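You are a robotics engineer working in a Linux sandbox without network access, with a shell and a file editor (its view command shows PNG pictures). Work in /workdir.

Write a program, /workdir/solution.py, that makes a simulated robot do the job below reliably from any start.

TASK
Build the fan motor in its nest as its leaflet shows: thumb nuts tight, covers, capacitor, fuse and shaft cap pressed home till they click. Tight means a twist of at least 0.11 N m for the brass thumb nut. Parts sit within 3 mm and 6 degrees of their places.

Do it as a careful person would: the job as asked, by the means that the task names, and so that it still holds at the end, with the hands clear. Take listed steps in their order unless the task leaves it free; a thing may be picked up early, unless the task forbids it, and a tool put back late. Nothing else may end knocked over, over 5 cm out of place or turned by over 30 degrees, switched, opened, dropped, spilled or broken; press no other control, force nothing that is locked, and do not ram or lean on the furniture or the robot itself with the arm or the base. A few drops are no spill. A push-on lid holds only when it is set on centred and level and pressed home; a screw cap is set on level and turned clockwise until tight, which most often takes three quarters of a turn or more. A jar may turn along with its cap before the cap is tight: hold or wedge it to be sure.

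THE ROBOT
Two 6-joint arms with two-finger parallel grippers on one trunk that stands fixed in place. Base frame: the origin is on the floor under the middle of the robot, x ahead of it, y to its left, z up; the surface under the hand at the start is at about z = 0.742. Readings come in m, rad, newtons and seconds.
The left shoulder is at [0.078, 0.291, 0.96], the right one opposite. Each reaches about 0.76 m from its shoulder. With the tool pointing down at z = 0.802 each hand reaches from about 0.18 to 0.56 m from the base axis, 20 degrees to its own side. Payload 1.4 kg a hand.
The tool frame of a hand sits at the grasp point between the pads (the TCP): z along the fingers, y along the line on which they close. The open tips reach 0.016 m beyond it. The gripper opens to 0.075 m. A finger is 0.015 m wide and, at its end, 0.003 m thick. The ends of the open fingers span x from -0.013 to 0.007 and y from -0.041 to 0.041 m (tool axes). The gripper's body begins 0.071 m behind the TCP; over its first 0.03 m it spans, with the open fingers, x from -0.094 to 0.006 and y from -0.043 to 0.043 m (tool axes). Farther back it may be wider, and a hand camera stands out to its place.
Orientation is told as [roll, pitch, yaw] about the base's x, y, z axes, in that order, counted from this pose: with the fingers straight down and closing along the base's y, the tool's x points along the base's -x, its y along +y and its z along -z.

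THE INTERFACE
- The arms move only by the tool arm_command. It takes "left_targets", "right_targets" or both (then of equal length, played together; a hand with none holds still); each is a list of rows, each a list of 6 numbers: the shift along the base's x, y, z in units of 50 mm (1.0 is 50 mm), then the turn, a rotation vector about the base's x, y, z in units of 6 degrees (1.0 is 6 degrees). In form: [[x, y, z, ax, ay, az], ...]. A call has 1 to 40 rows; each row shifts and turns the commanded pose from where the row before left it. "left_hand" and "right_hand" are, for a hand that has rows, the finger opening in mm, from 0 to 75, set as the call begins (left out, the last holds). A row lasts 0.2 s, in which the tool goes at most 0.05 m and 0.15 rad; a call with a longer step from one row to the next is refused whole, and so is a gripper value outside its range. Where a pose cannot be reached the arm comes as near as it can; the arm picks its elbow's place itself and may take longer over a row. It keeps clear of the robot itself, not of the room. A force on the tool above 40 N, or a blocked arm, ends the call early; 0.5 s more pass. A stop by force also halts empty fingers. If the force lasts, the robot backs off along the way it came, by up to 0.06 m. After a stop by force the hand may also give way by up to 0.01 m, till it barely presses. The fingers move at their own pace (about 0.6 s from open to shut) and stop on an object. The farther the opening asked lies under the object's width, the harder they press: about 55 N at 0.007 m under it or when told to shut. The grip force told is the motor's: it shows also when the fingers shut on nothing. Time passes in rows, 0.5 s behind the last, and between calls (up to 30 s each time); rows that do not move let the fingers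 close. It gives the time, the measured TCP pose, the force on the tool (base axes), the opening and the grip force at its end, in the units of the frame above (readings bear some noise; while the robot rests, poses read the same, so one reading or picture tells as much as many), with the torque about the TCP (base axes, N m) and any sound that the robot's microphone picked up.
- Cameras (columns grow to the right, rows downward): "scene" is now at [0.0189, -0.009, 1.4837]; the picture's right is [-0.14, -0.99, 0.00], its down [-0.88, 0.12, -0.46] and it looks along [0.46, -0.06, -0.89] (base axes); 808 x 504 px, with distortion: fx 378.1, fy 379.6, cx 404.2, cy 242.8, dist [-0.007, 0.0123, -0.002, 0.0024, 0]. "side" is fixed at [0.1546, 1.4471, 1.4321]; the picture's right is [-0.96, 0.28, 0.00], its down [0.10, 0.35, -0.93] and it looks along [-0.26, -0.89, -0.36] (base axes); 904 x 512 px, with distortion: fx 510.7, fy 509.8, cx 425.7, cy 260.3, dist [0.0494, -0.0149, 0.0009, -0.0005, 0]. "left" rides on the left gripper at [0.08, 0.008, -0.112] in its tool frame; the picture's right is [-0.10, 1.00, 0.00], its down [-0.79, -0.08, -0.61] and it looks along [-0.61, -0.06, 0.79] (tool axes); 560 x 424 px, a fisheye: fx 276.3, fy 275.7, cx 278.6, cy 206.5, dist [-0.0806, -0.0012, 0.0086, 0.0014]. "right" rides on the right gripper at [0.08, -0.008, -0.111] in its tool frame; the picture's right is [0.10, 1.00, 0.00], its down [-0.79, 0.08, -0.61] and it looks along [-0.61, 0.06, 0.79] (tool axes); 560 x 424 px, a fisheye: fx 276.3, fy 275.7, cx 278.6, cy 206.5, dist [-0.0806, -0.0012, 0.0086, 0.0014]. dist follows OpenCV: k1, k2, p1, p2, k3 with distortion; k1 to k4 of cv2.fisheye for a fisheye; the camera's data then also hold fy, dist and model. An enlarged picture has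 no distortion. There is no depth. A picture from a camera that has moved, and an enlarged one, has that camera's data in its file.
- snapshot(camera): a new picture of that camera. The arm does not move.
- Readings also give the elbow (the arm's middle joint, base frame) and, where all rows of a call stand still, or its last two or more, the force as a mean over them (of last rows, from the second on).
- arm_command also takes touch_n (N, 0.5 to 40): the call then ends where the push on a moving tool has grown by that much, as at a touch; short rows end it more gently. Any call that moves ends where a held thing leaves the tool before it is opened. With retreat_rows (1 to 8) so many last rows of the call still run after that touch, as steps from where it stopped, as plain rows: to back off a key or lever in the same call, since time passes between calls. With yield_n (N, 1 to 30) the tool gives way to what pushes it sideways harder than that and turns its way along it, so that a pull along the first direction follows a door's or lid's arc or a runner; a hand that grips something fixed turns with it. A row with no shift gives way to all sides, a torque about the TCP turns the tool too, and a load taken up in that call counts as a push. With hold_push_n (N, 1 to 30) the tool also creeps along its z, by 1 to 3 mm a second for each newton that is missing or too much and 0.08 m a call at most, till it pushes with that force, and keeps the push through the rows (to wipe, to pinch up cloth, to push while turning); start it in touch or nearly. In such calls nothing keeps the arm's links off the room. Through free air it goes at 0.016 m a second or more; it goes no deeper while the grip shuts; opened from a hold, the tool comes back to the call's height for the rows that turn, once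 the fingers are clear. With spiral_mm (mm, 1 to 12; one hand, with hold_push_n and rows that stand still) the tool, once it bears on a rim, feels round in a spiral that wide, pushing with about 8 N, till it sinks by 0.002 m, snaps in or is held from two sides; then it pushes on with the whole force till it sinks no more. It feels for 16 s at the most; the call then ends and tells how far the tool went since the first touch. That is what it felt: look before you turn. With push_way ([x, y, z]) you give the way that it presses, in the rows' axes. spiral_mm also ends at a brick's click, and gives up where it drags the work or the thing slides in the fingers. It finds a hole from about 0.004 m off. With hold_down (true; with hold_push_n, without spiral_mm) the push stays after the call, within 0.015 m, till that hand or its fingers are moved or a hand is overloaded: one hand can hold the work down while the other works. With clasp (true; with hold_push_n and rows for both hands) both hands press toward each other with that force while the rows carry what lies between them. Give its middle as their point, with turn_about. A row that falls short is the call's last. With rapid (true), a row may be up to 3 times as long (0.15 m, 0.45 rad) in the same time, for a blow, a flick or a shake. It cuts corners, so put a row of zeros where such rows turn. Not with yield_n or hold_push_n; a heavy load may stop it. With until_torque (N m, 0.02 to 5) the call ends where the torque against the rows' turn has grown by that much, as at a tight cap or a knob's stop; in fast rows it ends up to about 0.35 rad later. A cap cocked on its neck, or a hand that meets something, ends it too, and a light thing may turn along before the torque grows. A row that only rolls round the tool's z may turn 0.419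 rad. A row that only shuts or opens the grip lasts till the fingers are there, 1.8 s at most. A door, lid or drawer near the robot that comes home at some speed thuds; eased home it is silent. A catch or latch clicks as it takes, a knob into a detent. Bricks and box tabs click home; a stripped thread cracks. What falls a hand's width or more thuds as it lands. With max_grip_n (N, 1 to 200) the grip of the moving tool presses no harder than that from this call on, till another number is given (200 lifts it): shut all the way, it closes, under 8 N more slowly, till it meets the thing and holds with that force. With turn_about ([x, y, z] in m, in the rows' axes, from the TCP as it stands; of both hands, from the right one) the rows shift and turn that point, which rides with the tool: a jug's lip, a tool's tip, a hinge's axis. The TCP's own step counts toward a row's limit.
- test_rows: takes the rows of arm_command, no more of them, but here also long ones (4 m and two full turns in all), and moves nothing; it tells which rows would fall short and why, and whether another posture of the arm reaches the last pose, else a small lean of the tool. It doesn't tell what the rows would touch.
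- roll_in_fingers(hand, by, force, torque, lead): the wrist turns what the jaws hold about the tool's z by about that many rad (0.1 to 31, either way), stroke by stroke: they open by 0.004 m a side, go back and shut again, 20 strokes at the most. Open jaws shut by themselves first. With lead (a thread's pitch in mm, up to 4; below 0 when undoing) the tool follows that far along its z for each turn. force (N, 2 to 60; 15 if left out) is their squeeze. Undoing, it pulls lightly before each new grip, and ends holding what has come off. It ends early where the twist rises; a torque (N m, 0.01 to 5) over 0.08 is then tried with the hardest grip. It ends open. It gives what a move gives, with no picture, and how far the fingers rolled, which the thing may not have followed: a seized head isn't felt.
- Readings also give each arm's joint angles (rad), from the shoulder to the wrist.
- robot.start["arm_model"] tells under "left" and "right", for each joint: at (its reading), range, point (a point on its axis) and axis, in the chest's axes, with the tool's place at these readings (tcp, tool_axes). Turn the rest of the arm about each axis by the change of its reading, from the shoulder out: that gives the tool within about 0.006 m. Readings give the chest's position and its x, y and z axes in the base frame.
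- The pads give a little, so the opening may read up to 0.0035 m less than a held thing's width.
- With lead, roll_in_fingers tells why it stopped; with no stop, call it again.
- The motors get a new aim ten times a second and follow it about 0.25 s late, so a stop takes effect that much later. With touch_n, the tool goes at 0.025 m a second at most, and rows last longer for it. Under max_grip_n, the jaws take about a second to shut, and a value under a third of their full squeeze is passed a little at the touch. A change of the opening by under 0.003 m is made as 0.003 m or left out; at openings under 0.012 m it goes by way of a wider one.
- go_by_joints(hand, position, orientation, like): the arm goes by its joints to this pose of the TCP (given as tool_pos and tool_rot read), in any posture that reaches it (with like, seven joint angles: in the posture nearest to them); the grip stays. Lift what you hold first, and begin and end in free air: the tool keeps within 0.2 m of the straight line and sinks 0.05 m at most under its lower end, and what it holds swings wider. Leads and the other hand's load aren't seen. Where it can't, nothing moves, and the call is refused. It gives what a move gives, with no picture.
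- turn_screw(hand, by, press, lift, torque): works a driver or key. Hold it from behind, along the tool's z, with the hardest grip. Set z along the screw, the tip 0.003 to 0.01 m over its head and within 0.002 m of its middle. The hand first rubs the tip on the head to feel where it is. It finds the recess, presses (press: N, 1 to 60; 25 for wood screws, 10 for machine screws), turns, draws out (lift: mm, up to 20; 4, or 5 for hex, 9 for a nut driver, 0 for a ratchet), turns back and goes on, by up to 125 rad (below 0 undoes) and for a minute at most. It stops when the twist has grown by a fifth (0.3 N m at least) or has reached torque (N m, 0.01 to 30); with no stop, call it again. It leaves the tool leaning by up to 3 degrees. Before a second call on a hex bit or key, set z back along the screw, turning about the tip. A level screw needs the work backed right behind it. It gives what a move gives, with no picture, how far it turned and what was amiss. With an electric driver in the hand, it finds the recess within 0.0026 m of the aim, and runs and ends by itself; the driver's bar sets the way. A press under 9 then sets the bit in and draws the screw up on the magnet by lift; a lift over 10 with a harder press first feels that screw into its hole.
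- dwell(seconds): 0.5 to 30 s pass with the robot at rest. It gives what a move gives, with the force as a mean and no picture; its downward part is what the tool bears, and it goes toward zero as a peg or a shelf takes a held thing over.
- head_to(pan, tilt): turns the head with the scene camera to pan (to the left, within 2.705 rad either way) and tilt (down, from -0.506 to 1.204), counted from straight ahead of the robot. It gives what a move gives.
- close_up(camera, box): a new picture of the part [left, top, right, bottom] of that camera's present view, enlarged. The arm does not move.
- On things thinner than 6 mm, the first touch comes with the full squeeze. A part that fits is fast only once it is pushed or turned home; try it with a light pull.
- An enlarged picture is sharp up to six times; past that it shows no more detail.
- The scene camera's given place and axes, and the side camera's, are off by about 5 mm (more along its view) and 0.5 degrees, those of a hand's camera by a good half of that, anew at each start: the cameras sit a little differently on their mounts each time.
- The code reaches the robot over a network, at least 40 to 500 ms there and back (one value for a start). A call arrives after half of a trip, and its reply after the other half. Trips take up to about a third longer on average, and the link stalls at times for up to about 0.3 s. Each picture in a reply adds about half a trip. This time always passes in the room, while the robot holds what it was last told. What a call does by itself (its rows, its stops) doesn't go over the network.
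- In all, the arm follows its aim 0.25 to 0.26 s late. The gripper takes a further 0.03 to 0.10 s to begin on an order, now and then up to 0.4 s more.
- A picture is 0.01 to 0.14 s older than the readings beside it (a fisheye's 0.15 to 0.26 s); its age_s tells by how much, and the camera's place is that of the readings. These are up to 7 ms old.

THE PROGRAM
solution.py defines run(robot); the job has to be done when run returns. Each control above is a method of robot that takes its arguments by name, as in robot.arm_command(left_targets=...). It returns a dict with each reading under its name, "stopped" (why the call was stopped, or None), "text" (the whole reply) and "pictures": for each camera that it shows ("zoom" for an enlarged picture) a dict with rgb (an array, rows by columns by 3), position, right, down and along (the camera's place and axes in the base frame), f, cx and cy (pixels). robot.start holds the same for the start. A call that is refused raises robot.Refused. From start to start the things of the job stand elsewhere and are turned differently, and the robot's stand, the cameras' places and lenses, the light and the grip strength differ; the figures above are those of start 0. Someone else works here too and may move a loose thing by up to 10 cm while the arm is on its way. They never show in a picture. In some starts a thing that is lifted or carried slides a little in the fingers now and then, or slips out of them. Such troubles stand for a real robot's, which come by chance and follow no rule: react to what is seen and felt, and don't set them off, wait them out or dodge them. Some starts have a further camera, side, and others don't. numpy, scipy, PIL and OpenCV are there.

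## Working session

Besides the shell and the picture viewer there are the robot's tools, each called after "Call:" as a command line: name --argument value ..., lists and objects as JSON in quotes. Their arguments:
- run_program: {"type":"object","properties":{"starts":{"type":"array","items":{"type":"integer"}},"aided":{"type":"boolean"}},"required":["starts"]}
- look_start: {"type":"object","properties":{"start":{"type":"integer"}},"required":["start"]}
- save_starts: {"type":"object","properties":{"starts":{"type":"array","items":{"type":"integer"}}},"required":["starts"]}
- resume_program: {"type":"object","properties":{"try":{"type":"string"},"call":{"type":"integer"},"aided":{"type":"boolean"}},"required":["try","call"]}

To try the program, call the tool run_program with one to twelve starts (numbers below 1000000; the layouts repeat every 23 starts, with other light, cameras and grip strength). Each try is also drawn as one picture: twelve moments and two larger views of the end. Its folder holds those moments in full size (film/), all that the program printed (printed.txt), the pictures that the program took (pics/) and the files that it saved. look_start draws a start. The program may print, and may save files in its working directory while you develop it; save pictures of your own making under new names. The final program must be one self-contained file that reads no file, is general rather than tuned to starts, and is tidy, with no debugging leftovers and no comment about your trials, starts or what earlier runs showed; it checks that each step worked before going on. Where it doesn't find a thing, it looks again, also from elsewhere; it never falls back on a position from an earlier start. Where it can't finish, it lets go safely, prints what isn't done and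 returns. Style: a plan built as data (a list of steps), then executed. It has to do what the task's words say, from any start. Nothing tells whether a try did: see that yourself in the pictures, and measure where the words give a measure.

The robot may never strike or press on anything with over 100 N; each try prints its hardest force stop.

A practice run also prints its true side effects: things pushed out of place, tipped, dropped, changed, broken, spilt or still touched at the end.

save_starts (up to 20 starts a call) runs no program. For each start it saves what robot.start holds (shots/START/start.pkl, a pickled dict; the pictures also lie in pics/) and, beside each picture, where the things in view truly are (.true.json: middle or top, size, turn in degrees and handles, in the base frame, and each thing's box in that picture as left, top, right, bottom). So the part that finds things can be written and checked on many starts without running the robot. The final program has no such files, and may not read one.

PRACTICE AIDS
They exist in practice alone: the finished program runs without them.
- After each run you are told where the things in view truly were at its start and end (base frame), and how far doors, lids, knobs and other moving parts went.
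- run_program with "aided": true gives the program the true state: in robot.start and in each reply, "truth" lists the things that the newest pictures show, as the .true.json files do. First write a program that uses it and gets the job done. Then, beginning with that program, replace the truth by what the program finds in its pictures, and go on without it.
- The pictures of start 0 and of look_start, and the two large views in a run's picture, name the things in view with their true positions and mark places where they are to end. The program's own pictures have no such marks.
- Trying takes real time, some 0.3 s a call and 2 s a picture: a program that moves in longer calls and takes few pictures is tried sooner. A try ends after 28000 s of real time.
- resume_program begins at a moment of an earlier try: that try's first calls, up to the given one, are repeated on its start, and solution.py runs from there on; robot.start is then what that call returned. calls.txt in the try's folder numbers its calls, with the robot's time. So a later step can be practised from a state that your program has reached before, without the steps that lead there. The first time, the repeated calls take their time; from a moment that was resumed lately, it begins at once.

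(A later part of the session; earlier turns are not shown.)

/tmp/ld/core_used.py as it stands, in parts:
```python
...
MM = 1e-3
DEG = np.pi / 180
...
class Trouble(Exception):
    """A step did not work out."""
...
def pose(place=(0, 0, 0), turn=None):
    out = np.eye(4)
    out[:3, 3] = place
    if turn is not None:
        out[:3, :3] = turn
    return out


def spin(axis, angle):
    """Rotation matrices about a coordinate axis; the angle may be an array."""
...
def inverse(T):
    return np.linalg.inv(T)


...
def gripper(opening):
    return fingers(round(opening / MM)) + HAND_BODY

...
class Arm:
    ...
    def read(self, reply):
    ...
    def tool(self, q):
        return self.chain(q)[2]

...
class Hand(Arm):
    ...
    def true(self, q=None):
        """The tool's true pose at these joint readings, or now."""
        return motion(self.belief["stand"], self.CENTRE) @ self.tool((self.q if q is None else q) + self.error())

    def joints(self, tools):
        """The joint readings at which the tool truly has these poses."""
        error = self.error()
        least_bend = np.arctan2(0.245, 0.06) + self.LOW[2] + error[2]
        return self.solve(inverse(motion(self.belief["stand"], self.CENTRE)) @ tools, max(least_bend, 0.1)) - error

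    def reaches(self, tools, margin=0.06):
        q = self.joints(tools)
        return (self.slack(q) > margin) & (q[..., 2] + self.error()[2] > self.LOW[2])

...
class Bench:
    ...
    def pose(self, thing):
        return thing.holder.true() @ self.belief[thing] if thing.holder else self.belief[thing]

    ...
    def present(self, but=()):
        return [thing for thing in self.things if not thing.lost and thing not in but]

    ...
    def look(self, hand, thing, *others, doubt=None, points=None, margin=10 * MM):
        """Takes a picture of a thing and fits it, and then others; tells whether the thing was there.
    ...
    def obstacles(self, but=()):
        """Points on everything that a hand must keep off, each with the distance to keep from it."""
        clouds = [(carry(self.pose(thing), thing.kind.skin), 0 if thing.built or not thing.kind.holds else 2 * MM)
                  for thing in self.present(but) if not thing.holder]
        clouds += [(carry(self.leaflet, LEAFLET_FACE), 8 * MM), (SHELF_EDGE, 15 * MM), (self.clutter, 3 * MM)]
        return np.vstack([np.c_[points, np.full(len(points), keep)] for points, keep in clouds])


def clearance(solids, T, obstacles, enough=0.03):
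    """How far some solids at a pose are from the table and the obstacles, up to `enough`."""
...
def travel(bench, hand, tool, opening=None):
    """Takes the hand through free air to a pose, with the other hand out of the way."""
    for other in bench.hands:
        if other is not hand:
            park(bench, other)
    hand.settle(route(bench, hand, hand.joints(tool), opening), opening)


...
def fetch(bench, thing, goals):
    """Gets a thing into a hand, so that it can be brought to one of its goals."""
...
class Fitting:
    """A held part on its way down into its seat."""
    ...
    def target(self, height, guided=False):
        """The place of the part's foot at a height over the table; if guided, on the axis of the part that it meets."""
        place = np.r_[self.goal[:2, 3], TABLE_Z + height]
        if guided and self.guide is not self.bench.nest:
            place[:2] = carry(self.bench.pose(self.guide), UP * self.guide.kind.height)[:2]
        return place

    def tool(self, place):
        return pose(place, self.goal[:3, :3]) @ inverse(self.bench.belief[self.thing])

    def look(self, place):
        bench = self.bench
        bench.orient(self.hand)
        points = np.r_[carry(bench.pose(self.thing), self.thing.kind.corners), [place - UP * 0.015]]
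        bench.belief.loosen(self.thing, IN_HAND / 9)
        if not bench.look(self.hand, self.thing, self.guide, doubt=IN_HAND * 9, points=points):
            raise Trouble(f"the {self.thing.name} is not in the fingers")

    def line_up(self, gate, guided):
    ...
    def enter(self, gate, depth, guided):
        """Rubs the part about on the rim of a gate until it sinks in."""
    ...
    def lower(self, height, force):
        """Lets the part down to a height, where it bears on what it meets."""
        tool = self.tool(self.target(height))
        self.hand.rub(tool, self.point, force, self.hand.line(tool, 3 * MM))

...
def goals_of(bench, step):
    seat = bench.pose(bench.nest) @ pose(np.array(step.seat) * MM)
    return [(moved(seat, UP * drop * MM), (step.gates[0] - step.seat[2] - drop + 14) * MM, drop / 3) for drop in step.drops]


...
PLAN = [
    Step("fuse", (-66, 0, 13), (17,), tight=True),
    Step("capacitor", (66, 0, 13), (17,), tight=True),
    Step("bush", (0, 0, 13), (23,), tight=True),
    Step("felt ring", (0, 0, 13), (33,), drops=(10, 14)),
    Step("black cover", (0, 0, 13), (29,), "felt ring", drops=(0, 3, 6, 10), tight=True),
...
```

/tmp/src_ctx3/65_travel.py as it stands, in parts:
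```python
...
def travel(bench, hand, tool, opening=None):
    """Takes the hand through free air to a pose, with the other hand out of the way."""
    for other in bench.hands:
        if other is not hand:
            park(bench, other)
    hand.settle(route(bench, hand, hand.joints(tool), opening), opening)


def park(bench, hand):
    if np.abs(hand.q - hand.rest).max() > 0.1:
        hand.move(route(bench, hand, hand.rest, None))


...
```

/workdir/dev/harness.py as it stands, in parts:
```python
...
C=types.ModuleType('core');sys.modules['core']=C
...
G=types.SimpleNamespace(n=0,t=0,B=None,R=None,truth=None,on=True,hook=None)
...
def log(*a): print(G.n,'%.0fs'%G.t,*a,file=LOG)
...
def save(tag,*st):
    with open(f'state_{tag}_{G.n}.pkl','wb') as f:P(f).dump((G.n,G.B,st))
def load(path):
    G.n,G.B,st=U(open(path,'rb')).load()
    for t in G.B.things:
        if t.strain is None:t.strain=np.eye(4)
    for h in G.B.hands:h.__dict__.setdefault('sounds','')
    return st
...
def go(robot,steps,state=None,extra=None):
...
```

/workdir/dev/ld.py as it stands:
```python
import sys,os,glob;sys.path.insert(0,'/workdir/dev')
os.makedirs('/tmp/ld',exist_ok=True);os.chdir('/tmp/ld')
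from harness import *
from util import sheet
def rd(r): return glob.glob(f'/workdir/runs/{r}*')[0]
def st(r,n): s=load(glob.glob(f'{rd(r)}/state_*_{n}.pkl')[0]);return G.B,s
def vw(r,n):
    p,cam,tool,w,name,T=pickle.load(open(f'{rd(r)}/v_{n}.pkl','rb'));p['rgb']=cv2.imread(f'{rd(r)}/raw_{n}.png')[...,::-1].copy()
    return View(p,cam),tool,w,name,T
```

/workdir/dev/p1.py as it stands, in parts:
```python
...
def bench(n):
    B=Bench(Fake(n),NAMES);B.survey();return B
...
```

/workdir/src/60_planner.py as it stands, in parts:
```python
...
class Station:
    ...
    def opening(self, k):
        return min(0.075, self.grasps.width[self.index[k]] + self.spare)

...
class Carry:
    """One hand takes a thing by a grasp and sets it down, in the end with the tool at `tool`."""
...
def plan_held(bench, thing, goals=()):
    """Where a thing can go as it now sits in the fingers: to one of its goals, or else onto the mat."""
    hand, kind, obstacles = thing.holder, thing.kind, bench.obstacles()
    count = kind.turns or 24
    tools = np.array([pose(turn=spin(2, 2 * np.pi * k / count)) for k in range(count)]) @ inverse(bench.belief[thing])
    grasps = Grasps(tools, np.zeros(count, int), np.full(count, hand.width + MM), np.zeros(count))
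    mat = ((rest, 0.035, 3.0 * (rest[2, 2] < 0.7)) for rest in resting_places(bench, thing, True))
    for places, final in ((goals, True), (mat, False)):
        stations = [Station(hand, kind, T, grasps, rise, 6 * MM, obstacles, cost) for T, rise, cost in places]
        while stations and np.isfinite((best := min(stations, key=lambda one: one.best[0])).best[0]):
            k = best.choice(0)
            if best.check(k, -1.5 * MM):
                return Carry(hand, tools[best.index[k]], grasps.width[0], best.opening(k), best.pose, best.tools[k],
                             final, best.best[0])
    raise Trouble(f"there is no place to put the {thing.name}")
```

```bash
cd /workdir && python - <<'E'
import re
def sub(f,a,b):
    s=open(f).read(); assert s.count(a)==1,(f,a,s.count(a)); open(f,'w').write(s.replace(a,b))
sub('src/60_planner.py','''                return Carry(hand, tools[best.index[k]], grasps.width[0], best.opening(k), best.pose, best.tools[k],
                             final, best.best[0])''','''                return Carry(hand, tools[0], grasps.width[0], best.opening(k), best.tools[k] @ bench.belief[thing],
                             best.tools[k], final, best.best[0])''')
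sub('src/65_travel.py','''    for other in bench.hands:
        if other is not hand:
            park(bench, other)
''','''    if not hand.reaches(tool, -0.03):
        raise Trouble("a place is out of reach")
    for other in bench.hands:
        if other is not hand:
            park(bench, other)
''')
E
python dev/build.py
cat > solution.py <<'E'
import sys;sys.path.insert(0,'/workdir/dev')
from harness import *
def run(robot):
    C.recover=lambda B:1/0
    go(robot,[9],state=('017_start0',235))
E
cat dev/l.sh dev/v.py; sed -n 1,200p src/30_vision.py
```

```text
#!/bin/bash
# l.sh RUN from to [grep -v pattern]
awk -v a=$2 -v b=$3 '$1+0>=a && $1+0<=b && $1~/^[0-9]+$/' /workdir/runs/$1*/log.txt | grep -Ev "${4:-zzzz}" | sed -E 's/^([0-9]+) [0-9]+s +/\1 /; s/ +/ /g; s/\[ /[/g; s/ \]/]/g; s/-0\. /0 /g; s/-0\.\]/0]/g; s/\. / /g; s/\.\]/]/g' | cut -c1-150
# contact sheet of look_N.jpg: v.py RUN n n n  (prefix r for raw)
import sys,cv2,glob,numpy as np
d=glob.glob(f'/workdir/runs/{sys.argv[1]}*')[0];S=int(sys.argv[2]);ims=[]
for n in sys.argv[3:]:
    if n[0]=='r':im=(255*(cv2.imread(f'{d}/raw_{n[1:]}.png')[::-1,::-1]/255.)**.75).astype(np.uint8)
    else:im=cv2.imread(f'{d}/look_{n}.jpg')
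    im=cv2.resize(im,(S,S),interpolation=cv2.INTER_AREA);cv2.putText(im,n,(4,16),0,.55,(0,255,255),2);ims.append(im)
c=min(len(ims),1700//S)
while len(ims)%c:ims.append(ims[0]*0)
cv2.imwrite('/workdir/pics/a.png',np.vstack([np.hstack(ims[k:k+c]) for k in range(0,len(ims),c)]))

# ---------------------------------------------------------------- fitting solids to a picture

def camera_of(picture):
    axes = np.array([picture["right"], picture["down"], picture["along"]]).T
    return pose(picture["position"], Rotation.from_matrix(axes).as_matrix())


class View:
    """An enlarged picture and the pose of its camera. Bodies are pairs of solids and a pose."""

    TONES = np.array([[0.33, 0.34, 0.33], [0.9, -0.9, 0.0], [0.35, 0.35, -0.7]], np.float32)
    RIM = 48

    def __init__(self, picture, camera):
        self.rgb, self.f = picture["rgb"], picture["f"]
        self.centre = np.array([picture["cx"], picture["cy"]])
        self.size = np.array(self.rgb.shape[1::-1])
        self.camera = camera
        self.tones = cv2.GaussianBlur(self.rgb.astype(np.float32), (0, 0), 1.0) @ self.TONES.T
        self.responses = {}

    @property
    def eye(self):
        return self.camera[:3, 3]

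    def depth(self, points):
        return (points - self.eye) @ self.camera[:3, 2]

    def project(self, points):
        local = (points - self.eye) @ self.camera[:3, :3]
        return self.centre + self.f * local[..., :2] / np.maximum(local[..., 2:], 1e-3)

    def holds(self, pixels, margin=0):
        return ((pixels > margin) & (pixels < self.size - 1 - margin)).all(-1)

    def onto_level(self, pixels, z):
        rays = np.concatenate([(pixels - self.centre) / self.f, np.ones_like(pixels[..., :1])], -1)
        rays = rays @ self.camera[:3, :3].T
        return self.eye + rays * (z - self.eye[2]) / rays[..., 2:]

    @staticmethod
    def sample(image, pixels):
        grid = pixels.astype(np.float32).reshape(len(pixels), -1, 2)
        out = cv2.remap(image, grid, None, cv2.INTER_LINEAR, borderMode=cv2.BORDER_REPLICATE)
        return out.reshape(pixels.shape[:-1] + image.shape[2:])

    def visible(self, points, bodies, slack=0.9 * MM):
        seen = self.holds(self.project(points), 4)
        for solids, T in bodies:
            back = inverse(T)
            eye, local = carry(back, self.eye), carry(back, points)
            for solid in solids:
                seen[seen] = ~solid.hides(eye, local[seen], slack)
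        return seen

    def silhouette(self, bodies):
        mask = np.zeros(self.rgb.shape[:2], np.uint8)
        for solids, T in bodies:
            for solid in solids:
                corners = carry(T, solid.corners)
                corners = corners[self.depth(corners) > 0.01]
                if len(corners) > 2:
                    cv2.fillConvexPoly(mask, cv2.convexHull(self.project(corners).round().astype(np.int32)), 1)
        return mask

    def marked(self, kind, T):
        """How much more than a plain face the kind's marks stand out from its colour, if it has this pose."""
        places, normals = (np.array(column, float) for column in zip(*kind.marks))
        places, normals = carry(T, places * MM), normals @ T[:3, :3].T
        facing = (normals * unit(self.eye - places)).sum(1)
        if facing.max() < 0.15:
            return 0.0
        own = np.median(self.sample(self.tones, self.project(carry(T, kind.skin * 0.7 + kind.middle * 0.3)))[:, 0])
        seen = self.sample(self.tones, self.project(places[facing > 0.15]))[:, 0]
        return (np.sqrt(np.mean(((seen - own) / (own + 20)) ** 2)) - 0.3) * facing.max()

    def edges(self, bodies, others=(), gap=7):
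        """Points and tangents of the visible edges of the bodies, some `gap` pixels apart."""
        points, tangents = [np.zeros((0, 3))], [np.zeros((0, 3))]
        for solids, T in bodies:
            eye = carry(inverse(T), self.eye)
            for solid in solids:
                step = gap * max(np.linalg.norm(solid.middle - eye), 0.05) / self.f
                p, t = solid.edges(eye, step)
                points.append(carry(T, p))
                tangents.append(t @ T[:3, :3].T)
        points, tangents = np.vstack(points), np.vstack(tangents)
        seen = self.visible(points, [*bodies, *others])
        return points[seen], tangents[seen]

    def normals(self, points, tangents):
        pixels = self.project(points)
        along = unit(self.project(points + 1e-4 * tangents) - pixels)
        return pixels, along @ np.array([[0, 1], [-1, 0]])

    def crossings(self, pixels, normals, reach):
        """Offsets and weights of the picture's edges along each normal."""
        steps = np.arange(-reach - 2, reach + 3)
        along = normals @ np.array([[0, -1], [1, 0]])
        grid = (pixels[:, None, None] + steps[None, :, None, None] * normals[:, None, None]
                + np.array([-2.5, 0, 2.5])[None, None, :, None] * along[:, None, None])
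        strip = self.sample(self.tones, grid)
        profile = strip.mean(2)
        slope = np.linalg.norm(profile[:, 2:] - profile[:, :-2], axis=-1) / 2
        sideways = np.linalg.norm(strip[:, 2:-2, 2] - strip[:, 2:-2, 0], axis=-1) / 5
        left, mid, right = slope[:, :-2], slope[:, 1:-1], slope[:, 2:]
        peak = (mid > left) & (mid >= right)
        offsets = steps[2:-2] + np.where(peak, (right - left) / np.maximum(2 * (2 * mid - left - right), 1e-6), 0)
        weights = peak * mid ** 2 / (mid ** 2 + 3.0 ** 2 + (3 * sideways) ** 2) * (mid / (mid + 6)) ** 0.5
        return offsets, weights

    def response(self, shrink):
        """Edge strength in eight directions on a picture shrunk by a whole factor."""
        if shrink not in self.responses:
            w, h = self.size // shrink
            small = cv2.resize(self.tones[:h * shrink, :w * shrink], (w, h), interpolation=cv2.INTER_AREA)
            dx, dy = (cv2.Sobel(small, cv2.CV_32F, k, 1 - k) / 8 for k in (1, 0))
            xx, xy, yy = (dx * dx).sum(-1), (dx * dy).sum(-1), (dy * dy).sum(-1)
            c, s = np.cos(np.arange(8) * np.pi / 8), np.sin(np.arange(8) * np.pi / 8)
            maps = [(a * a * xx + 2 * a * b * xy + b * b * yy) / (xx + yy + 16) for a, b in zip(c, s)]
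            maps = [(m ** 3).astype(np.float32) for m in maps]
            self.responses[shrink] = [np.pad(m - 0.7 * cv2.blur(m, (9, 9)), self.RIM) for m in maps]
        return self.responses[shrink]

    def shifts(self, bodies, others, about, prior, reach, count=3):
        """The best few twists, pure shifts within reach, that lay the edges on the picture's; with scores."""
        points, tangents = self.edges(bodies, others, 8)
        if len(points) < 8:
            return [(0.0, np.zeros(6))]
        scale = np.median(self.depth(points)) / self.f
        shrink = int(np.clip(round(reach / scale / 16), 1, 5))
        r = min(int(reach / scale / shrink) + 1, self.RIM - 1)
        pixels, normals = self.normals(points, tangents)
        maps = self.response(shrink)
        bins = np.round(heading(normals.T) / (np.pi / 8)).astype(int) % 8
        score = np.zeros((2 * r + 1, 2 * r + 1), np.float32)
        for (u, v), b in zip(((pixels + 0.5) / shrink).astype(int) + self.RIM - r, bins):
            score += maps[b][v:v + 2 * r + 1, u:u + 2 * r + 1]
        rows, cols = np.nonzero(score == cv2.dilate(score, np.ones((5, 5))))
        order = np.argsort(-score[rows, cols])[:count]
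        ray = (about - self.eye) / self.depth(about)
        across = self.camera[:3, :2] - np.outer(self.camera[:3, 2], ray @ self.camera[:3, :2])
        blend = prior[:3, :3] @ across @ np.linalg.inv(across.T @ prior[:3, :3] @ across) * scale * shrink
        return [(score[v, u] / len(points) ** 0.7, np.r_[blend @ [u - r, v - r], 0, 0, 0])
                for v, u in zip(rows[order], cols[order]) if score[v, u] >= min(0.6 * score.max(), score.max())]

    def settle(self, bodies, others, about, prior, twist, widths):
        """Draws the bodies' edges onto the picture's, from a twist, with ever narrower windows."""
        information = np.linalg.inv(prior)
        for width in widths:
            start = motion(twist, about)
            points, tangents = self.edges([(s, start @ T) for s, T in bodies], others)
            if len(points) < 8:
                return Fit(np.eye(4), about, np.zeros((6, 6)), 0.0, 0)
            pixels, normals = self.normals(points, tangents)
            offsets, weights = self.crossings(pixels, normals, int(3 * width) + 2)
            local = (points - self.eye) @ self.camera[:3, :3]
            pull = np.c_[normals, -(normals * local[:, :2]).sum(1) / local[:, 2]] * self.f / local[:, 2:]
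            pull = pull @ self.camera[:3, :3].T
            rates = np.c_[pull, np.cross(points - about - twist[:3], pull)]
            step = np.zeros(6)
            for _ in range(5):
                match = weights * np.exp(-0.5 * ((offsets - (rates @ step)[:, None]) / width) ** 2)
                total = match.sum(1)
                trust = total / (total + 0.15) * min(1, 60 / len(points)) ** 0.5 / max(width, 1) ** 2
                aim = (match * offsets).sum(1) / np.maximum(total, 1e-9)
                gain = rates.T @ (rates * trust[:, None])
                step = np.linalg.solve(gain + information, rates.T @ (trust * aim) - information @ twist)
            twist = twist_of(motion(step, about + twist[:3]) @ start, about)
        return Fit(motion(twist, about), about, gain, float(np.minimum(total / 0.5, 1).mean()), len(points))

    def fit(self, bodies, others, about, prior, search=0.0):
        """The rigid motion, with covariance `prior` about a point, that fits the bodies to the picture."""
        starts = [np.zeros(6)]
        if search:
            ray, scored = unit(about - self.eye), []
            for way in (np.r_[ray, 0, 0, 0], np.r_[0, 0, 0, ray]):
                step = 1.3 * prior @ way / np.sqrt(way @ prior @ way)
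                starts += [step, -step]
            for start in starts:
                tried = [(solids, motion(start, about) @ T) for solids, T in bodies]
                scored += [(score, start + shift)
                           for score, shift in self.shifts(tried, others, about + start[:3], prior, search, 2)]
            starts = [start for _, start in sorted(scored, key=lambda one: -one[0])[:3]]
        fits = [self.settle(bodies, others, about, prior, start, (6, 4, 2.5, 1.6, 1.1)) for start in starts]
        return max(fits, key=lambda fit: fit.support * fit.count ** 0.3)


@dataclass
class Fit:
    motion: np.ndarray
    about: np.ndarray
    gain: np.ndarray
    support: float
    count: int
```

Call:
resume_program --try "017_start0" --call 235

```text
start 0: the program ran to its end; ended at 566 s after 28 calls; force stops 0; side effects: none; picture: runs/019_start0/film.png
truly, at the start (base frame, m): stator middle [0.415, 0.197, 0.763], turned 93.0 degrees; rotor middle [0.228, -0.089, 0.809], turned 179.0 degrees; front motor shield middle [0.378, -0.149, 0.756], turned -91.0 degrees; bronze bush middle [0.33, 0.227, 0.752], turned -24.0 degrees; felt ring middle [0.327, 0.165, 0.75], turned 34.0 degrees; red spacer middle [0.456, -0.113, 0.748], turned -16.0 degrees; bronze bush middle [0.535, 0.214, 0.752], turned -158.0 degrees; felt ring middle [0.258, 0.174, 0.75], turned -10.0 degrees; red spacer middle [0.49, 0.253, 0.748], turned -175.0 degrees; brass thumb nut middle [0.524, 0.01, 0.749], turned 156.0 degrees; brass thumb nut middle [0.532, -0.271, 0.749], turned -44.0 degrees; brass thumb nut middle [0.5, -0.114, 0.749], turned 82.0 degrees; brass thumb nut middle [0.311, -0.07, 0.749], turned 128.0 degrees; black bearing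 cover middle [0.31, 0.086, 0.754], turned -167.0 degrees; blue bearing cover middle [0.259, -0.18, 0.754], turned 12.0 degrees; black capacitor middle [0.289, 0.002, 0.751], turned 65.0 degrees
truly, at the end (base frame, m): stator middle [0.44, 0.016, 0.801], turned 90.0 degrees; rotor middle [0.44, 0.016, 0.824], turned 174.0 degrees; front motor shield middle [0.441, 0.015, 0.824], turned -90.0 degrees; bronze bush middle [0.33, 0.227, 0.752], turned -24.0 degrees; felt ring middle [0.258, 0.174, 0.75], turned -10.0 degrees; red spacer middle [0.44, 0.015, 0.817], turned -162.0 degrees; brass thumb nut middle [0.524, 0.01, 0.749], turned 156.0 degrees; brass thumb nut middle [0.532, -0.271, 0.749], turned -44.0 degrees; brass thumb nut middle [0.5, -0.114, 0.749], turned 82.0 degrees; brass thumb nut middle [0.311, -0.07, 0.749], turned 128.0 degrees; black bearing cover middle [0.44, 0.016, 0.768], turned 150.0 degrees; blue bearing cover middle [0.259, -0.18, 0.754], turned 12.0 degrees; black capacitor middle [0.289, 0.002, 0.751], turned 65.0 degrees; white thermal fuse middle [0.413, -0.262, 0.749], turned -53.0 degrees; yellow shaft cap middle [0.539, -0.081, 0.75], turned -162.0 degrees; rear motor frame middle [0.44, 0.016, 0.796], turned -90.0 degrees
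done 263 calls
```

```bash
cd /workdir && dev/l.sh 019 235 270 "see nest"; ls runs/019_start0 | grep -E "state|look" | tr '\n' ' '
```

```text
235 ==== STEP 9 shield
235 PLAN shield right pitch 28>28 final True cost 3.3 open 35 goal at [0 0 68] tilt [0 0] yaw 0.0
236 l travel.park 32 tcp [105.5 528.6 1003.4] F [-0.2 -0.1 0.5] w23.5 g0
237 r travel.settle 35 tcp [363.6 -148.5 812.6] F [-0.4 0 0.2] w35.4 g0
238 see shield ok sup 0.84 n367 d [-0.2 2.9 -1.4] [-0.3 0.7 -0.2] at [164.5 -62.5 0.2] tilt [-0.3 0.1] yaw 88.9
239 r take.settle 16 tcp [362.6 -144.1 810.6] F [-0.4 0.4 -0.3] w35.4 g0
240 see shield ok sup 0.84 n351 d [-0.1 0 -0.1] [-0.1 0 0] at [164.4 -62.5 0.2] tilt [-0.3 0.1] yaw 88.9
241 r take.glide 10 tcp [378.3 -147.3 779.3] F [-0.3 0.7 -0.1] w35.4 g0
242 r take.grip 2 tcp [378.2 -147.1 779.2] F [0.5 0.3 -0.1] w20.0 g55
243 r take.settle 20 at [164.9 -63.2 33.2] tilt [-0.6 0.3] yaw 88.9 F [0.6 0.4 -0.4] w20.0 g55
244 see shield ok sup 0.84 n398 d [0.4 0 -0.5] [-0.2 0.1 -0.1] at [165 -62.8 32.7] tilt [-0.8 0.4] yaw 88.8
244 PLAN shield right pitch 27>28 final True cost 1.1 open 27 goal at [0 0 68] tilt [0 0] yaw 90.0
245 r travel.settle 28 at [-0.3 1.6 145] tilt [-0.1 0] yaw 89.8 F [-0.3 0.4 -1.5] w20.0 g55
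247 see shield ok sup 0.80 n397 d [0.1 0 -0.1] [0 0 0] at [-1.2 0.7 144] tilt [-0.1 0.3] yaw 90.0
247 see rotor ok sup 0.78 n86 d [-1 0.1 0.5] [-0.1 -0.1 0] at [-0.1 0.2 14.9] tilt [0 0.2] yaw 90.0
248 r enter.rub 19 at [2.5 -0.4 128.6] tilt [-0.6 0.7] yaw 90.0 F [-0.3 0.5 -0.9] w20.0 g55
250 see shield ok sup 0.80 n397 d [0 0 0] [-0.1 0 0] at [2.3 -0.7 128.3] tilt [-0.6 0.8] yaw 90.0
250 see rotor ok sup 0.73 n71 d [-0.7 -0.5 0.4] [0.2 -0.1 0] at [-0.1 0.2 15] tilt [0 0.2] yaw 90.0
251 r enter.rub 25 at [1 -0.5 99.3] tilt [-0.2 0.1] yaw 89.8 F [-0.3 -0.9 -1.2] w20.0 g55
253 see shield ok sup 0.80 n374 d [0 -0.1 0.1] [-0.2 -0.1 0.1] at [1.4 -0.4 99.1] tilt [-0.4 0.1] yaw 89.8
253 see rotor ok sup 0.63 n65 d [-0.3 -0.1 -0.2] [0.3 0 0] at [-0.1 0.1 14.9] tilt [0.1 0.2] yaw 90.0
254 r enter.rub 15 at [-0.2 0.4 95.6] tilt [-0.2 0.2] yaw 89.9 F [-0.3 -0.8 -0.6] w20.0 g55
256 see shield ok sup 0.80 n372 d [-0.1 -0.1 0] [-0.1 0.6 0.1] at [0.1 0.4 95.6] tilt [-0.2 0.9] yaw 89.9
256 see rotor ok sup 0.65 n67 d [-0.3 0.3 0.1] [-0.2 0 0] at [-0.1 0 14.9] tilt [0 0.2] yaw 90.0
257 r lower.rub 25 at [0 1.6 67.8] tilt [0.2 -0.1] yaw 89.8 F [-1 -1 1.5] w20.0 g55
258 r fit_part.let_go 2 tcp [441.9 16.4 847.7] F [-1.5 -0.4 0.6] w20.0 g55
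259 r let_go.grip 2 tcp [441.6 16.6 847.8] F [0 0.5 0.7] w28.1 g0
260 r let_go.glide 8 tcp [440.6 15.8 862.8] F [-0.3 -0.1 -0.4] w28.1 g0
261 r inspect.settle 16 tcp [439.3 14.7 861.4] F [0 0.1 -0.2] w28.1 g0
263 see shield ok sup 0.79 n378 d [1.1 -0.5 0.1] [-0.1 0.5 -0.1] at [0.5 0.8 68.2] tilt [-0.1 0.5] yaw 90.0
look_238.jpg look_240.jpg look_244.jpg look_246.jpg look_247.jpg look_249.jpg look_250.jpg look_252.jpg look_253.jpg look_255.jpg look_256.jpg look_262.jpg look_263.jpg state_f09_244.pkl state_s09_235.pkl state_s10_263.pkl 
```

```bash
cd /workdir
cat > solution.py <<'E'
import sys;sys.path.insert(0,'/workdir/dev')
from harness import *
def extra(B):
    G.k=13;step=PLAN[13];nest=B.pose(B.nest)[:3,3]
    nut=min([t for t in B.present() if t.name=='nut'],key=lambda t:np.linalg.norm(B.pose(t)[:3,3]-[.31,-.07,.75]))
    plan=C.fetch(B,nut,goals_of(B,step));h=plan.hand
    f=Fitting(B,nut,step,plan)
    travel(B,h,f.tool(f.target(.112)));f.line_up(.1,True)
    save('x0',nut,plan)
    try:f.enter(.1,1.5*MM,True)
    except Trouble as e:log(e)
    f.lower(.090,2);f.look(f.target(.1))
    save('x1',nut,plan)
    g=inverse(B.belief[nut])
    for a in range(-180,181,15):
        T=pose(f.target(.087),spin(2,a*DEG)@f.goal[:3,:3])@g
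        log(a,h.reaches(T),'%.1f'%(clearance(gripper(.028),T,B.obstacles())/MM),h.joints(T))
def run(robot):
    C.recover=lambda B:1/0
    go(robot,[],state=('019_start0',263),extra=extra)
E
```

```text
(no output)
```

Call:
resume_program --try "019_start0" --call 263

```text
start 0: the program ran to its end; ended at 611 s after 18 calls; force stops 0; side effects: mo nut3 is still touched; picture: runs/020_start0/film.png
truly, at the start (base frame, m): stator middle [0.415, 0.197, 0.763], turned 93.0 degrees; rotor middle [0.228, -0.089, 0.809], turned 179.0 degrees; front motor shield middle [0.378, -0.149, 0.756], turned -91.0 degrees; bronze bush middle [0.33, 0.227, 0.752], turned -24.0 degrees; felt ring middle [0.327, 0.165, 0.75], turned 34.0 degrees; red spacer middle [0.456, -0.113, 0.748], turned -16.0 degrees; bronze bush middle [0.535, 0.214, 0.752], turned -158.0 degrees; felt ring middle [0.258, 0.174, 0.75], turned -10.0 degrees; red spacer middle [0.49, 0.253, 0.748], turned -175.0 degrees; brass thumb nut middle [0.524, 0.01, 0.749], turned 156.0 degrees; brass thumb nut middle [0.532, -0.271, 0.749], turned -44.0 degrees; brass thumb nut middle [0.5, -0.114, 0.749], turned 82.0 degrees; brass thumb nut middle [0.311, -0.07, 0.749], turned 128.0 degrees; black bearing cover middle [0.31, 0.086, 0.754], turned -167.0 degrees; blue bearing cover middle [0.259, -0.18, 0.754], turned 12.0 degrees; black capacitor middle [0.289, 0.002, 0.751], turned 65.0 degrees
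truly, at the end (base frame, m): stator middle [0.445, 0.016, 0.803], turned 85.0 degrees; rotor middle [0.445, 0.016, 0.826], turned 162.0 degrees; front motor shield middle [0.376, -0.162, 0.756], turned -92.0 degrees; bronze bush middle [0.33, 0.227, 0.752], turned -24.0 degrees; felt ring middle [0.258, 0.174, 0.75], turned -10.0 degrees; red spacer middle [0.445, 0.016, 0.82], turned -174.0 degrees; brass thumb nut middle [0.524, 0.01, 0.749], turned 156.0 degrees; brass thumb nut middle [0.532, -0.271, 0.749], turned -44.0 degrees; brass thumb nut middle [0.5, -0.114, 0.749], turned 82.0 degrees; brass thumb nut middle [0.404, -0.014, 0.858], turned 162.0 degrees; black bearing cover middle [0.445, 0.018, 0.77], turned 145.0 degrees; blue bearing cover middle [0.259, -0.18, 0.754], turned 12.0 degrees; black capacitor middle [0.289, 0.002, 0.751], turned 65.0 degrees; white thermal fuse middle [0.413, -0.262, 0.749], turned -53.0 degrees; yellow shaft cap middle [0.539, -0.081, 0.75], turned -162.0 degrees; rear motor frame middle [0.445, 0.017, 0.799], turned -95.0 degrees
FAIL at call 281 Trouble("the hand's camera does not find the nest")
```

```bash
cd /workdir && dev/l.sh 020 263 370 "see nest"; ls runs/020_start0 | grep -E "state|look" | tr '\n' ' '
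```

```text
263 PLAN nut left pitch 12>12 final True cost 2.6 open 32 goal at [31.5 -31.5 97] tilt [0 0] yaw 0.0
264 r travel.park 29 tcp [110.8 -516.1 992.1] F [-0.2 -1.1 0.2] w28.1 g0
266 l travel.settle 43 tcp [311 -62 800.7] F [0.6 -0.8 0.1] w32.5 g0
267 see nut ok sup 0.83 n141 d [3 -2.9 -2.9] [0.5 0.4 0] at [90.5 -127.7 0] tilt [0.3 0.2] yaw 89.8
268 l take.settle 16 tcp [313.9 -64.7 800.1] F [-0.4 1.7 0.1] w32.5 g0
269 see nut ok sup 0.85 n155 d [-0.5 -0.7 -1] [0.1 0.2 -0.1] at [91 -127.5 0] tilt [0.3 0.3] yaw 89.8
270 l take.settle 16 tcp [315.1 -64.9 799.2] F [-0.5 0.5 0.5] w32.5 g0
271 see nut ok sup 0.85 n156 d [0.8 0.3 -0.5] [0 0.1 0.1] at [91 -127.2 0] tilt [0.3 0.4] yaw 89.8
272 l take.glide 11 tcp [318.4 -70.7 765.7] F [-0.4 0.6 -0.3] w32.5 g0
273 l home_in.nudge 2 tcp [319 -74.2 765.6] F [0.4 1 0.7] w32.5 g0
274 l home_in.nudge 2 tcp [319.3 -73.3 764.5] F [0.7 -0.6 0.5] w32.5 g0
275 l home_in.nudge 2 tcp [318.1 -69.8 763] F [1.3 1.2 0.8] w32.5 g0
276 l take.grip 2 tcp [317.4 -69.4 762.5] F [-1.2 1.8 1.4] w16.5 g55
277 l take.settle 20 at [92.9 -127.2 35.1] tilt [0.1 0.4] yaw 89.8 F [-0.6 -0.2 -0.2] w16.5 g55
278 see nut ok sup 0.83 n169 d [-0.4 0.5 0.8] [0.2 0 0] at [92.6 -127.4 35.6] tilt [0.2 0.4] yaw 89.8
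278 PLAN nut left pitch 11>12 final True cost 0.2 open 24 goal at [31.5 -31.5 97] tilt [0 0] yaw 120.0
279 l travel.settle 26 at [32.4 -32.4 109.1] tilt [0 0] yaw 119.9 F [0.9 -1 -0.8] w16.5 g55
281 Traceback (most recent call last):
look_267.jpg look_269.jpg look_271.jpg look_278.jpg look_280.jpg look_281.jpg state_f13_278.pkl state_s00_263.pkl 
```

View /workdir/runs/020_start0/film.png

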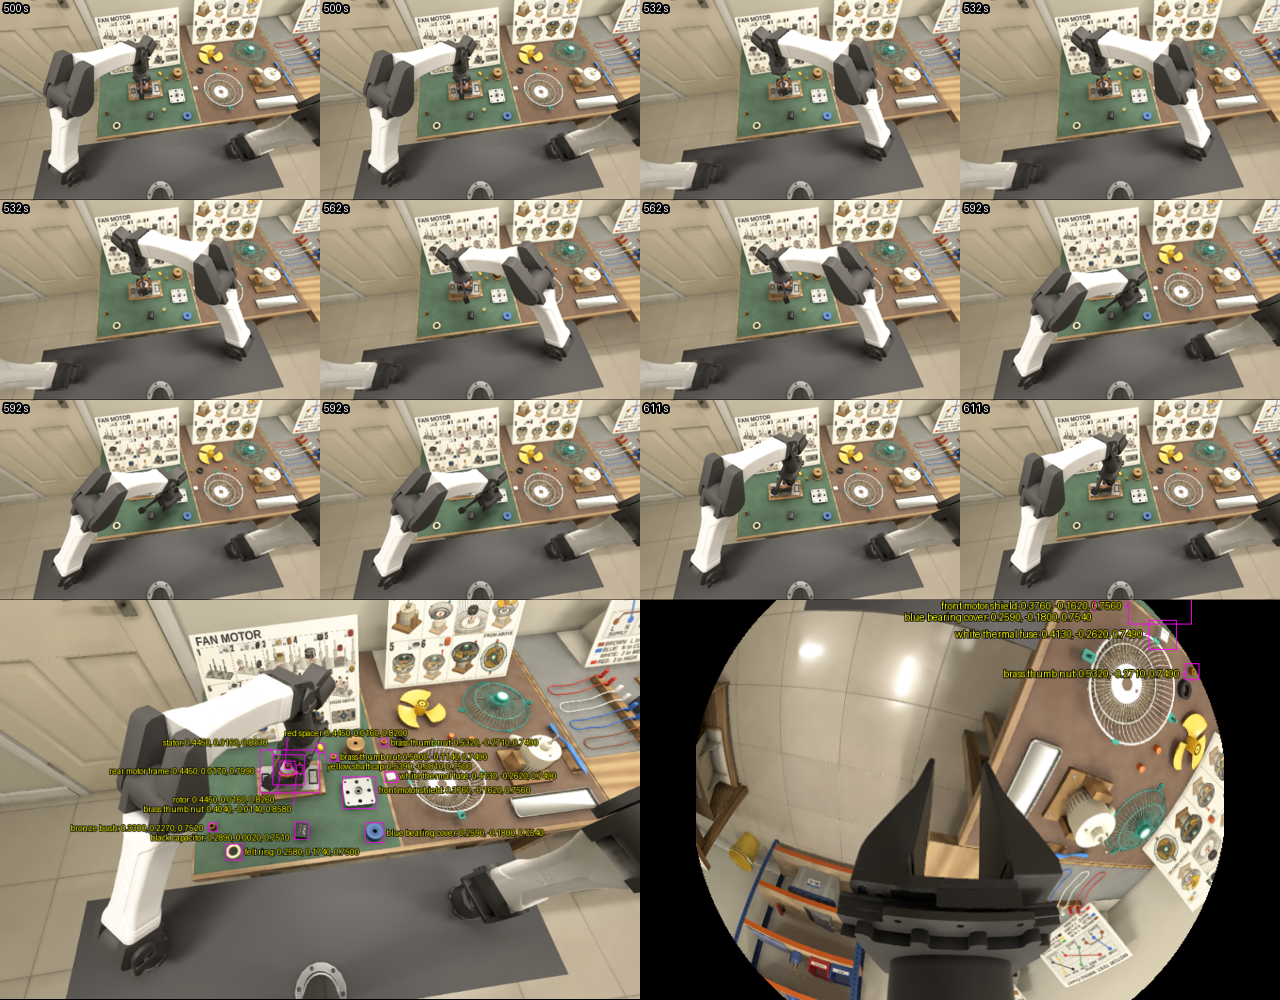

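```bash
cd /workdir && ls runs/020_start0 runs/020_start0/film; sed -n '236,266p' runs/020_start0/calls.txt | cut -c1-170; echo; sed -n '236,250p' runs/019_start0/calls.txt | cut -c1-170
```

```text
runs/020_start0:
calls.txt
core_used.py
film
film.png
log.txt
look_267.jpg
look_269.jpg
look_271.jpg
look_278.jpg
look_280.jpg
look_281.jpg
nudge.txt
pics
printed.txt
raw_267.png
raw_269.png
raw_271.png
raw_278.png
raw_280.png
raw_281.png
solution.py
state_f13_278.pkl
state_s00_263.pkl
v_267.pkl
v_269.pkl
v_271.pkl
v_278.pkl
v_280.pkl
v_281.pkl

runs/020_start0/film:
00_500s.png
01_500s.png
02_532s.png
03_532s.png
04_532s.png
05_562s.png
06_562s.png
07_592s.png
08_592s.png
09_592s.png
10_611s.png
11_611s.png
236 508.2 s arm_command
237 515.8 s arm_command
238 515.8 s close_up
239 519.9 s arm_command
240 520.0 s close_up
241 522.8 s arm_command
242 524.0 s arm_command
243 525.8 s arm_command
244 525.9 s close_up
245 532.5 s arm_command
246 532.5 s close_up
247 533.2 s close_up
248 537.8 s arm_command
249 537.8 s close_up
250 538.5 s close_up
251 544.2 s arm_command
252 544.3 s close_up
253 545.0 s close_up
254 548.7 s arm_command
255 548.8 s close_up
256 549.0 s close_up
257 554.8 s arm_command
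258 555.8 s arm_command
259 561.5 s arm_command
260 563.7 s arm_command
261 567.4 s arm_command
262 567.5 s close_up
263 568.1 s close_up
264 574.8 s arm_command
265 583.4 s arm_command
266 584.5 s arm_command

236 508.2 s arm_command
237 515.8 s arm_command
238 515.8 s close_up
239 519.9 s arm_command
240 520.0 s close_up
241 522.8 s arm_command
242 524.0 s arm_command
243 528.6 s arm_command
244 528.6 s close_up
245 535.2 s arm_command
246 535.3 s close_up
247 535.9 s close_up
248 540.5 s arm_command
249 540.5 s close_up
250 541.2 s close_up
```

```bash
cd /workdir
sed -i "s/go(robot,\[\],state=('019_start0',263),extra=extra)/go(robot,[9],state=('017_start0',235),extra=extra)/; /C.recover=lambda/d" solution.py
```

```text
(no output)
```

Call:
resume_program --try "017_start0" --call 235

```text
start 0: the program ran to its end; ended at 612 s after 47 calls; force stops 0; side effects: mo nut3 is still touched; picture: runs/021_start0/film.png
truly, at the start (base frame, m): stator middle [0.415, 0.197, 0.763], turned 93.0 degrees; rotor middle [0.228, -0.089, 0.809], turned 179.0 degrees; front motor shield middle [0.378, -0.149, 0.756], turned -91.0 degrees; bronze bush middle [0.33, 0.227, 0.752], turned -24.0 degrees; felt ring middle [0.327, 0.165, 0.75], turned 34.0 degrees; red spacer middle [0.456, -0.113, 0.748], turned -16.0 degrees; bronze bush middle [0.535, 0.214, 0.752], turned -158.0 degrees; felt ring middle [0.258, 0.174, 0.75], turned -10.0 degrees; red spacer middle [0.49, 0.253, 0.748], turned -175.0 degrees; brass thumb nut middle [0.524, 0.01, 0.749], turned 156.0 degrees; brass thumb nut middle [0.532, -0.271, 0.749], turned -44.0 degrees; brass thumb nut middle [0.5, -0.114, 0.749], turned 82.0 degrees; brass thumb nut middle [0.311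, -0.07, 0.749], turned 128.0 degrees; black bearing cover middle [0.31, 0.086, 0.754], turned -167.0 degrees; blue bearing cover middle [0.259, -0.18, 0.754], turned 12.0 degrees; black capacitor middle [0.289, 0.002, 0.751], turned 65.0 degrees
truly, at the end (base frame, m): stator middle [0.44, 0.016, 0.801], turned 90.0 degrees; rotor middle [0.44, 0.016, 0.824], turned 174.0 degrees; front motor shield middle [0.44, 0.015, 0.824], turned -90.0 degrees; bronze bush middle [0.33, 0.227, 0.752], turned -24.0 degrees; felt ring middle [0.258, 0.174, 0.75], turned -10.0 degrees; red spacer middle [0.44, 0.016, 0.817], turned -162.0 degrees; brass thumb nut middle [0.524, 0.01, 0.749], turned 156.0 degrees; brass thumb nut middle [0.532, -0.271, 0.749], turned -44.0 degrees; brass thumb nut middle [0.5, -0.114, 0.749], turned 82.0 degrees; brass thumb nut middle [0.401, -0.012, 0.844], turned 159.0 degrees; black bearing cover middle [0.441, 0.016, 0.768], turned 150.0 degrees; blue bearing cover middle [0.259, -0.18, 0.754], turned 12.0 degrees; black capacitor middle [0.289, 0.002, 0.751], turned 65.0 degrees; white thermal fuse middle [0.413, -0.262, 0.749], turned -53.0 degrees; yellow shaft cap middle [0.539, -0.081, 0.75], turned -162.0 degrees; rear motor frame middle [0.441, 0.016, 0.796], turned -90.0 degrees
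done 282 calls
```

```bash
cd /workdir && dev/l.sh 021 279 470 "see nest"; grep -E "PRINT|STOPPED|TEXT" runs/021*/log.txt; ls runs/021_start0 | grep -E "state|look" | tr '\n' ' '
```

```text
279 see nut ok sup 0.77 n172 d [-0.1 0.1 0.1] [-0.1 0 0] at [28.8 -35.7 95.1] tilt [0.4 1] yaw 120.0
280 l lower.rub 18 at [29.4 -36.3 92.8] tilt [0.2 0.6] yaw 119.8 F [-0.5 -0.5 3.5] w16.5 g55
282 see nut ok sup 0.78 n172 d [-0.1 0 0.1] [-0.2 -0.3 0] at [28.8 -35.7 92.8] tilt [-0.1 0.3] yaw 120.0
282 -180 False 0.1 [-0.7 1 -0.7 1.5 0 2.9]
282 -165 False 0.6 [-0.7 1 -0.7 1.5 0 2.7]
282 -150 False 2.1 [-0.8 1 -0.6 1.5 -0.1 2.4]
282 -135 False 2.5 [-0.8 1 -0.6 1.4 -0.1 2.1]
282 -120 True 2.2 [-0.8 0.9 -0.6 1.4 -0.1 1.9]
282 -105 True 2.6 [-0.8 0.9 -0.6 1.3 -0.2 1.6]
282 -90 True 1.9 [-0.8 0.9 -0.6 1.2 -0.1 1.3]
282 -75 True 2.8 [-0.8 0.9 -0.5 1.2 -0.1 1.1]
282 -60 True 2.4 [-0.8 0.9 -0.5 1.1 -0.1 0.8]
282 -45 True 0.6 [-0.7 0.9 -0.5 1.1 -0.1 0.5]
282 -30 True -0.3 [-0.7 0.9 -0.5 1 0 0.3]
282 -15 True 2.0 [-0.7 0.9 -0.5 1 0 0]
282 0 True 1.1 [-0.7 0.9 -0.5 1 0.1 -0.2]
282 15 True -2.6 [-0.7 0.9 -0.5 1 0.1 -0.5]
282 30 True -8.5 [-0.7 0.9 -0.5 1.1 0.2 -0.7]
282 45 True -8.6 [-0.7 0.9 -0.5 1.1 0.2 -1]
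282 60 True -1.5 [-0.7 0.9 -0.5 1.2 0.3 -1.3]
282 75 True 3.4 [-0.7 0.9 -0.6 1.2 0.3 -1.5]
282 90 True -1.7 [-0.7 0.9 -0.6 1.3 0.3 -1.8]
282 105 False -8.5 [-0.7 0.9 -0.6 1.4 0.2 -2.1]
282 120 False -8.2 [-0.7 1 -0.6 1.4 0.2 -2.3]
282 135 False -2.2 [-0.7 1 -0.6 1.5 0.2 -2.6]
282 150 False 1.4 [-0.7 1 -0.7 1.5 0.1 -2.9]
282 165 False 2.2 [-0.7 1 -0.7 1.5 0.1 -3.1]
282 180 False 0.1 [-0.7 1 -0.7 1.5 0 2.9]
look_238.jpg look_240.jpg look_245.jpg look_247.jpg look_248.jpg look_250.jpg look_251.jpg look_253.jpg look_254.jpg look_260.jpg look_261.jpg look_265.jpg look_267.jpg look_273.jpg look_275.jpg look_276.jpg look_278.jpg look_279.jpg look_281.jpg look_282.jpg state_f09_245.pkl state_f13_273.pkl state_s09_235.pkl state_s10_261.pkl state_x0_276.pkl state_x1_282.pkl 
```

```bash
cd /workdir && dev/l.sh 021 272 279; python dev/v.py 021 420 276 279 r279 r282
```

```text
272 l take.settle 20 at [90 -127.6 35.6] tilt [0.2 0.4] yaw 89.8 F [-0.1 0.5 0.1] w16.5 g55
273 see nut ok sup 0.79 n172 d [-0.4 0.3 0.5] [0 0.2 0] at [89.8 -127.9 35.9] tilt [0.3 0.6] yaw 89.8
273 PLAN nut left pitch 12>12 final True cost 0.3 open 24 goal at [31.5 -31.5 97] tilt [0 0] yaw 120.0
274 l travel.settle 26 at [33.8 -29.5 114.5] tilt [-0.3 -0.3] yaw 120.0 F [0.2 0.6 0.6] w16.5 g55
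275 see nest ok sup 0.83 n527 d [0.6 -0.2 2.2] [0.2 -0.7 0.2] 
276 see nut ok sup 0.78 n140 d [-0.2 0.1 0.2] [0 0 0] at [33.4 -29.7 112.8] tilt [-0.3 0.2] yaw 119.9
276 see nest ok sup 0.66 n369 d [0.5 -0.3 -0.3] [0.1 -0.5 0.3] 
277 l enter.rub 20 at [29 -35.9 95.2] tilt [0.5 0.9] yaw 120.0 F [0 0 -1.2] w16.5 g55
278 see nest ok sup 0.84 n476 d [-0.2 -0.2 0.2] [0 -0.1 -0.1] 
279 see nut ok sup 0.77 n172 d [-0.1 0.1 0.1] [-0.1 0 0] at [28.8 -35.7 95.1] tilt [0.4 1] yaw 120.0
279 see nest ok sup 0.73 n324 d [0.3 -0.1 -0.1] [0 -0.3 0.3] 
```

View /workdir/pics/a.png

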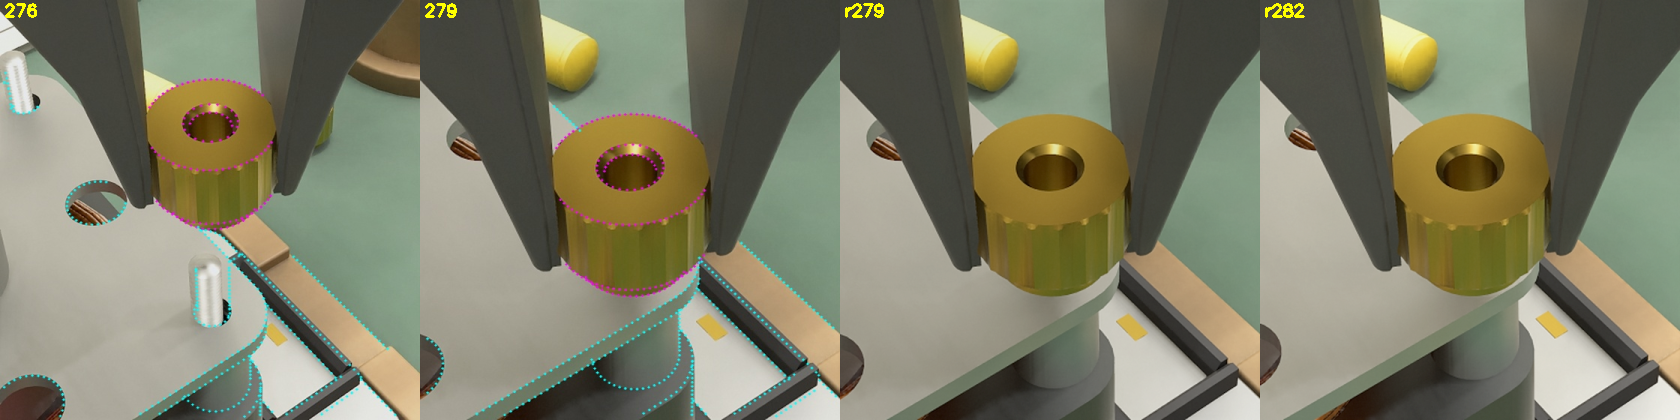

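```bash
cd /workdir && for r in 013_start0 013_start3 015_start0 016_start0 017_start0 021_start0; do grep -hE "STEP|take.grip" runs/$r/log.txt | sed -E 's/.*STEP [0-9]+ (.*)/\1/; s/.*(w[0-9.]+ g[0-9]+)/\1/' | tr '\n' ' '; echo; done; python - <<'E'
import json,glob
seen={}
for f in glob.glob('/workdir/shots/*/pics/*scene*.true.json'):
    d=json.load(open(f))
    for t in (d if isinstance(d,list) else d.get('things',d)):
        seen.setdefault(t['name'],set()).add(str(t.get('size')))
for k,v in seen.items():print(k,list(v)[:3])
E
cat dev/m5.py | head -70
```

```text
bush w14.8 g55 felt ring w31.3 g2     save('s%02d'%k);log('==== STEP',k,PLAN[k].part);C.perform(G.B,PLAN[k]) 
capacitor w37.1 g57 w37.1 g57 fuse     save('s%02d'%k);log('==== STEP',k,PLAN[k].part);C.perform(G.B,PLAN[k]) 
felt ring w31.3 g2 black cover w40.9 g55 spacer w14.8 g55     save('s%02d'%k);log('==== STEP',k,PLAN[k].part);C.perform(G.B,PLAN[k]) 
spacer w14.8 g55 stator w68.7 g55 rotor w7.2 g55 spacer     save('s%02d'%k);log('==== STEP',k,PLAN[k].part);C.perform(G.B,PLAN[k]) 
stator w68.7 g55 rotor w7.5 g55 spacer w14.5 g55 shield w20.0 g55     save('s%02d'%k);log('==== STEP',k,PLAN[k].part);C.perform(G.B,PLAN[k]) 
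shield w20.0 g55 w16.8 g55 
stator ['[0.08, 0.08, 0.042]']
rotor ['[0.045, 0.045, 0.135]']
front motor shield ['[0.08, 0.08, 0.029]']
bronze bush ['[0.016, 0.016, 0.02]']
felt ring ['[0.036, 0.036, 0.016]']
red spacer ['[0.016, 0.016, 0.012]']
brass thumb nut ['[0.018, 0.018, 0.014]']
black bearing cover ['[0.042, 0.042, 0.025]']
blue bearing cover ['[0.042, 0.042, 0.025]']
black capacitor ['[0.018, 0.038, 0.03]']
exec(open('/workdir/dev/ld.py').read())
from calib import calibrate,draw,crop
def views(name,lst,B=None):
    out=[]
    for r,ns in lst:
        for n in ns:
            V,tool,w,nm,T=vw(r,n);assert nm==name,(nm,n);oth=[(gripper(w)[:3],tool)]
            if B:oth+=B.bodies([B.nest])
            K=KINDS[name];f=V.fit([(K.solids,T)],oth,carry(T,K.middle),spread(3,3),.008);out.append([V,f.motion@T,oth,spread(3,2)])
    return out
def show(model,par,items,ks,size=420):
    ims=[]
    for k in ks:
        V,T,o,_=items[k];b=[(model(par),T)];ims.append(crop(V,draw(V,b,o,2,gap=9),b,2,pad=25,size=size)[::-1,::-1])
    sheet(ims,1700//size,'/workdir/pics/a.png')
```

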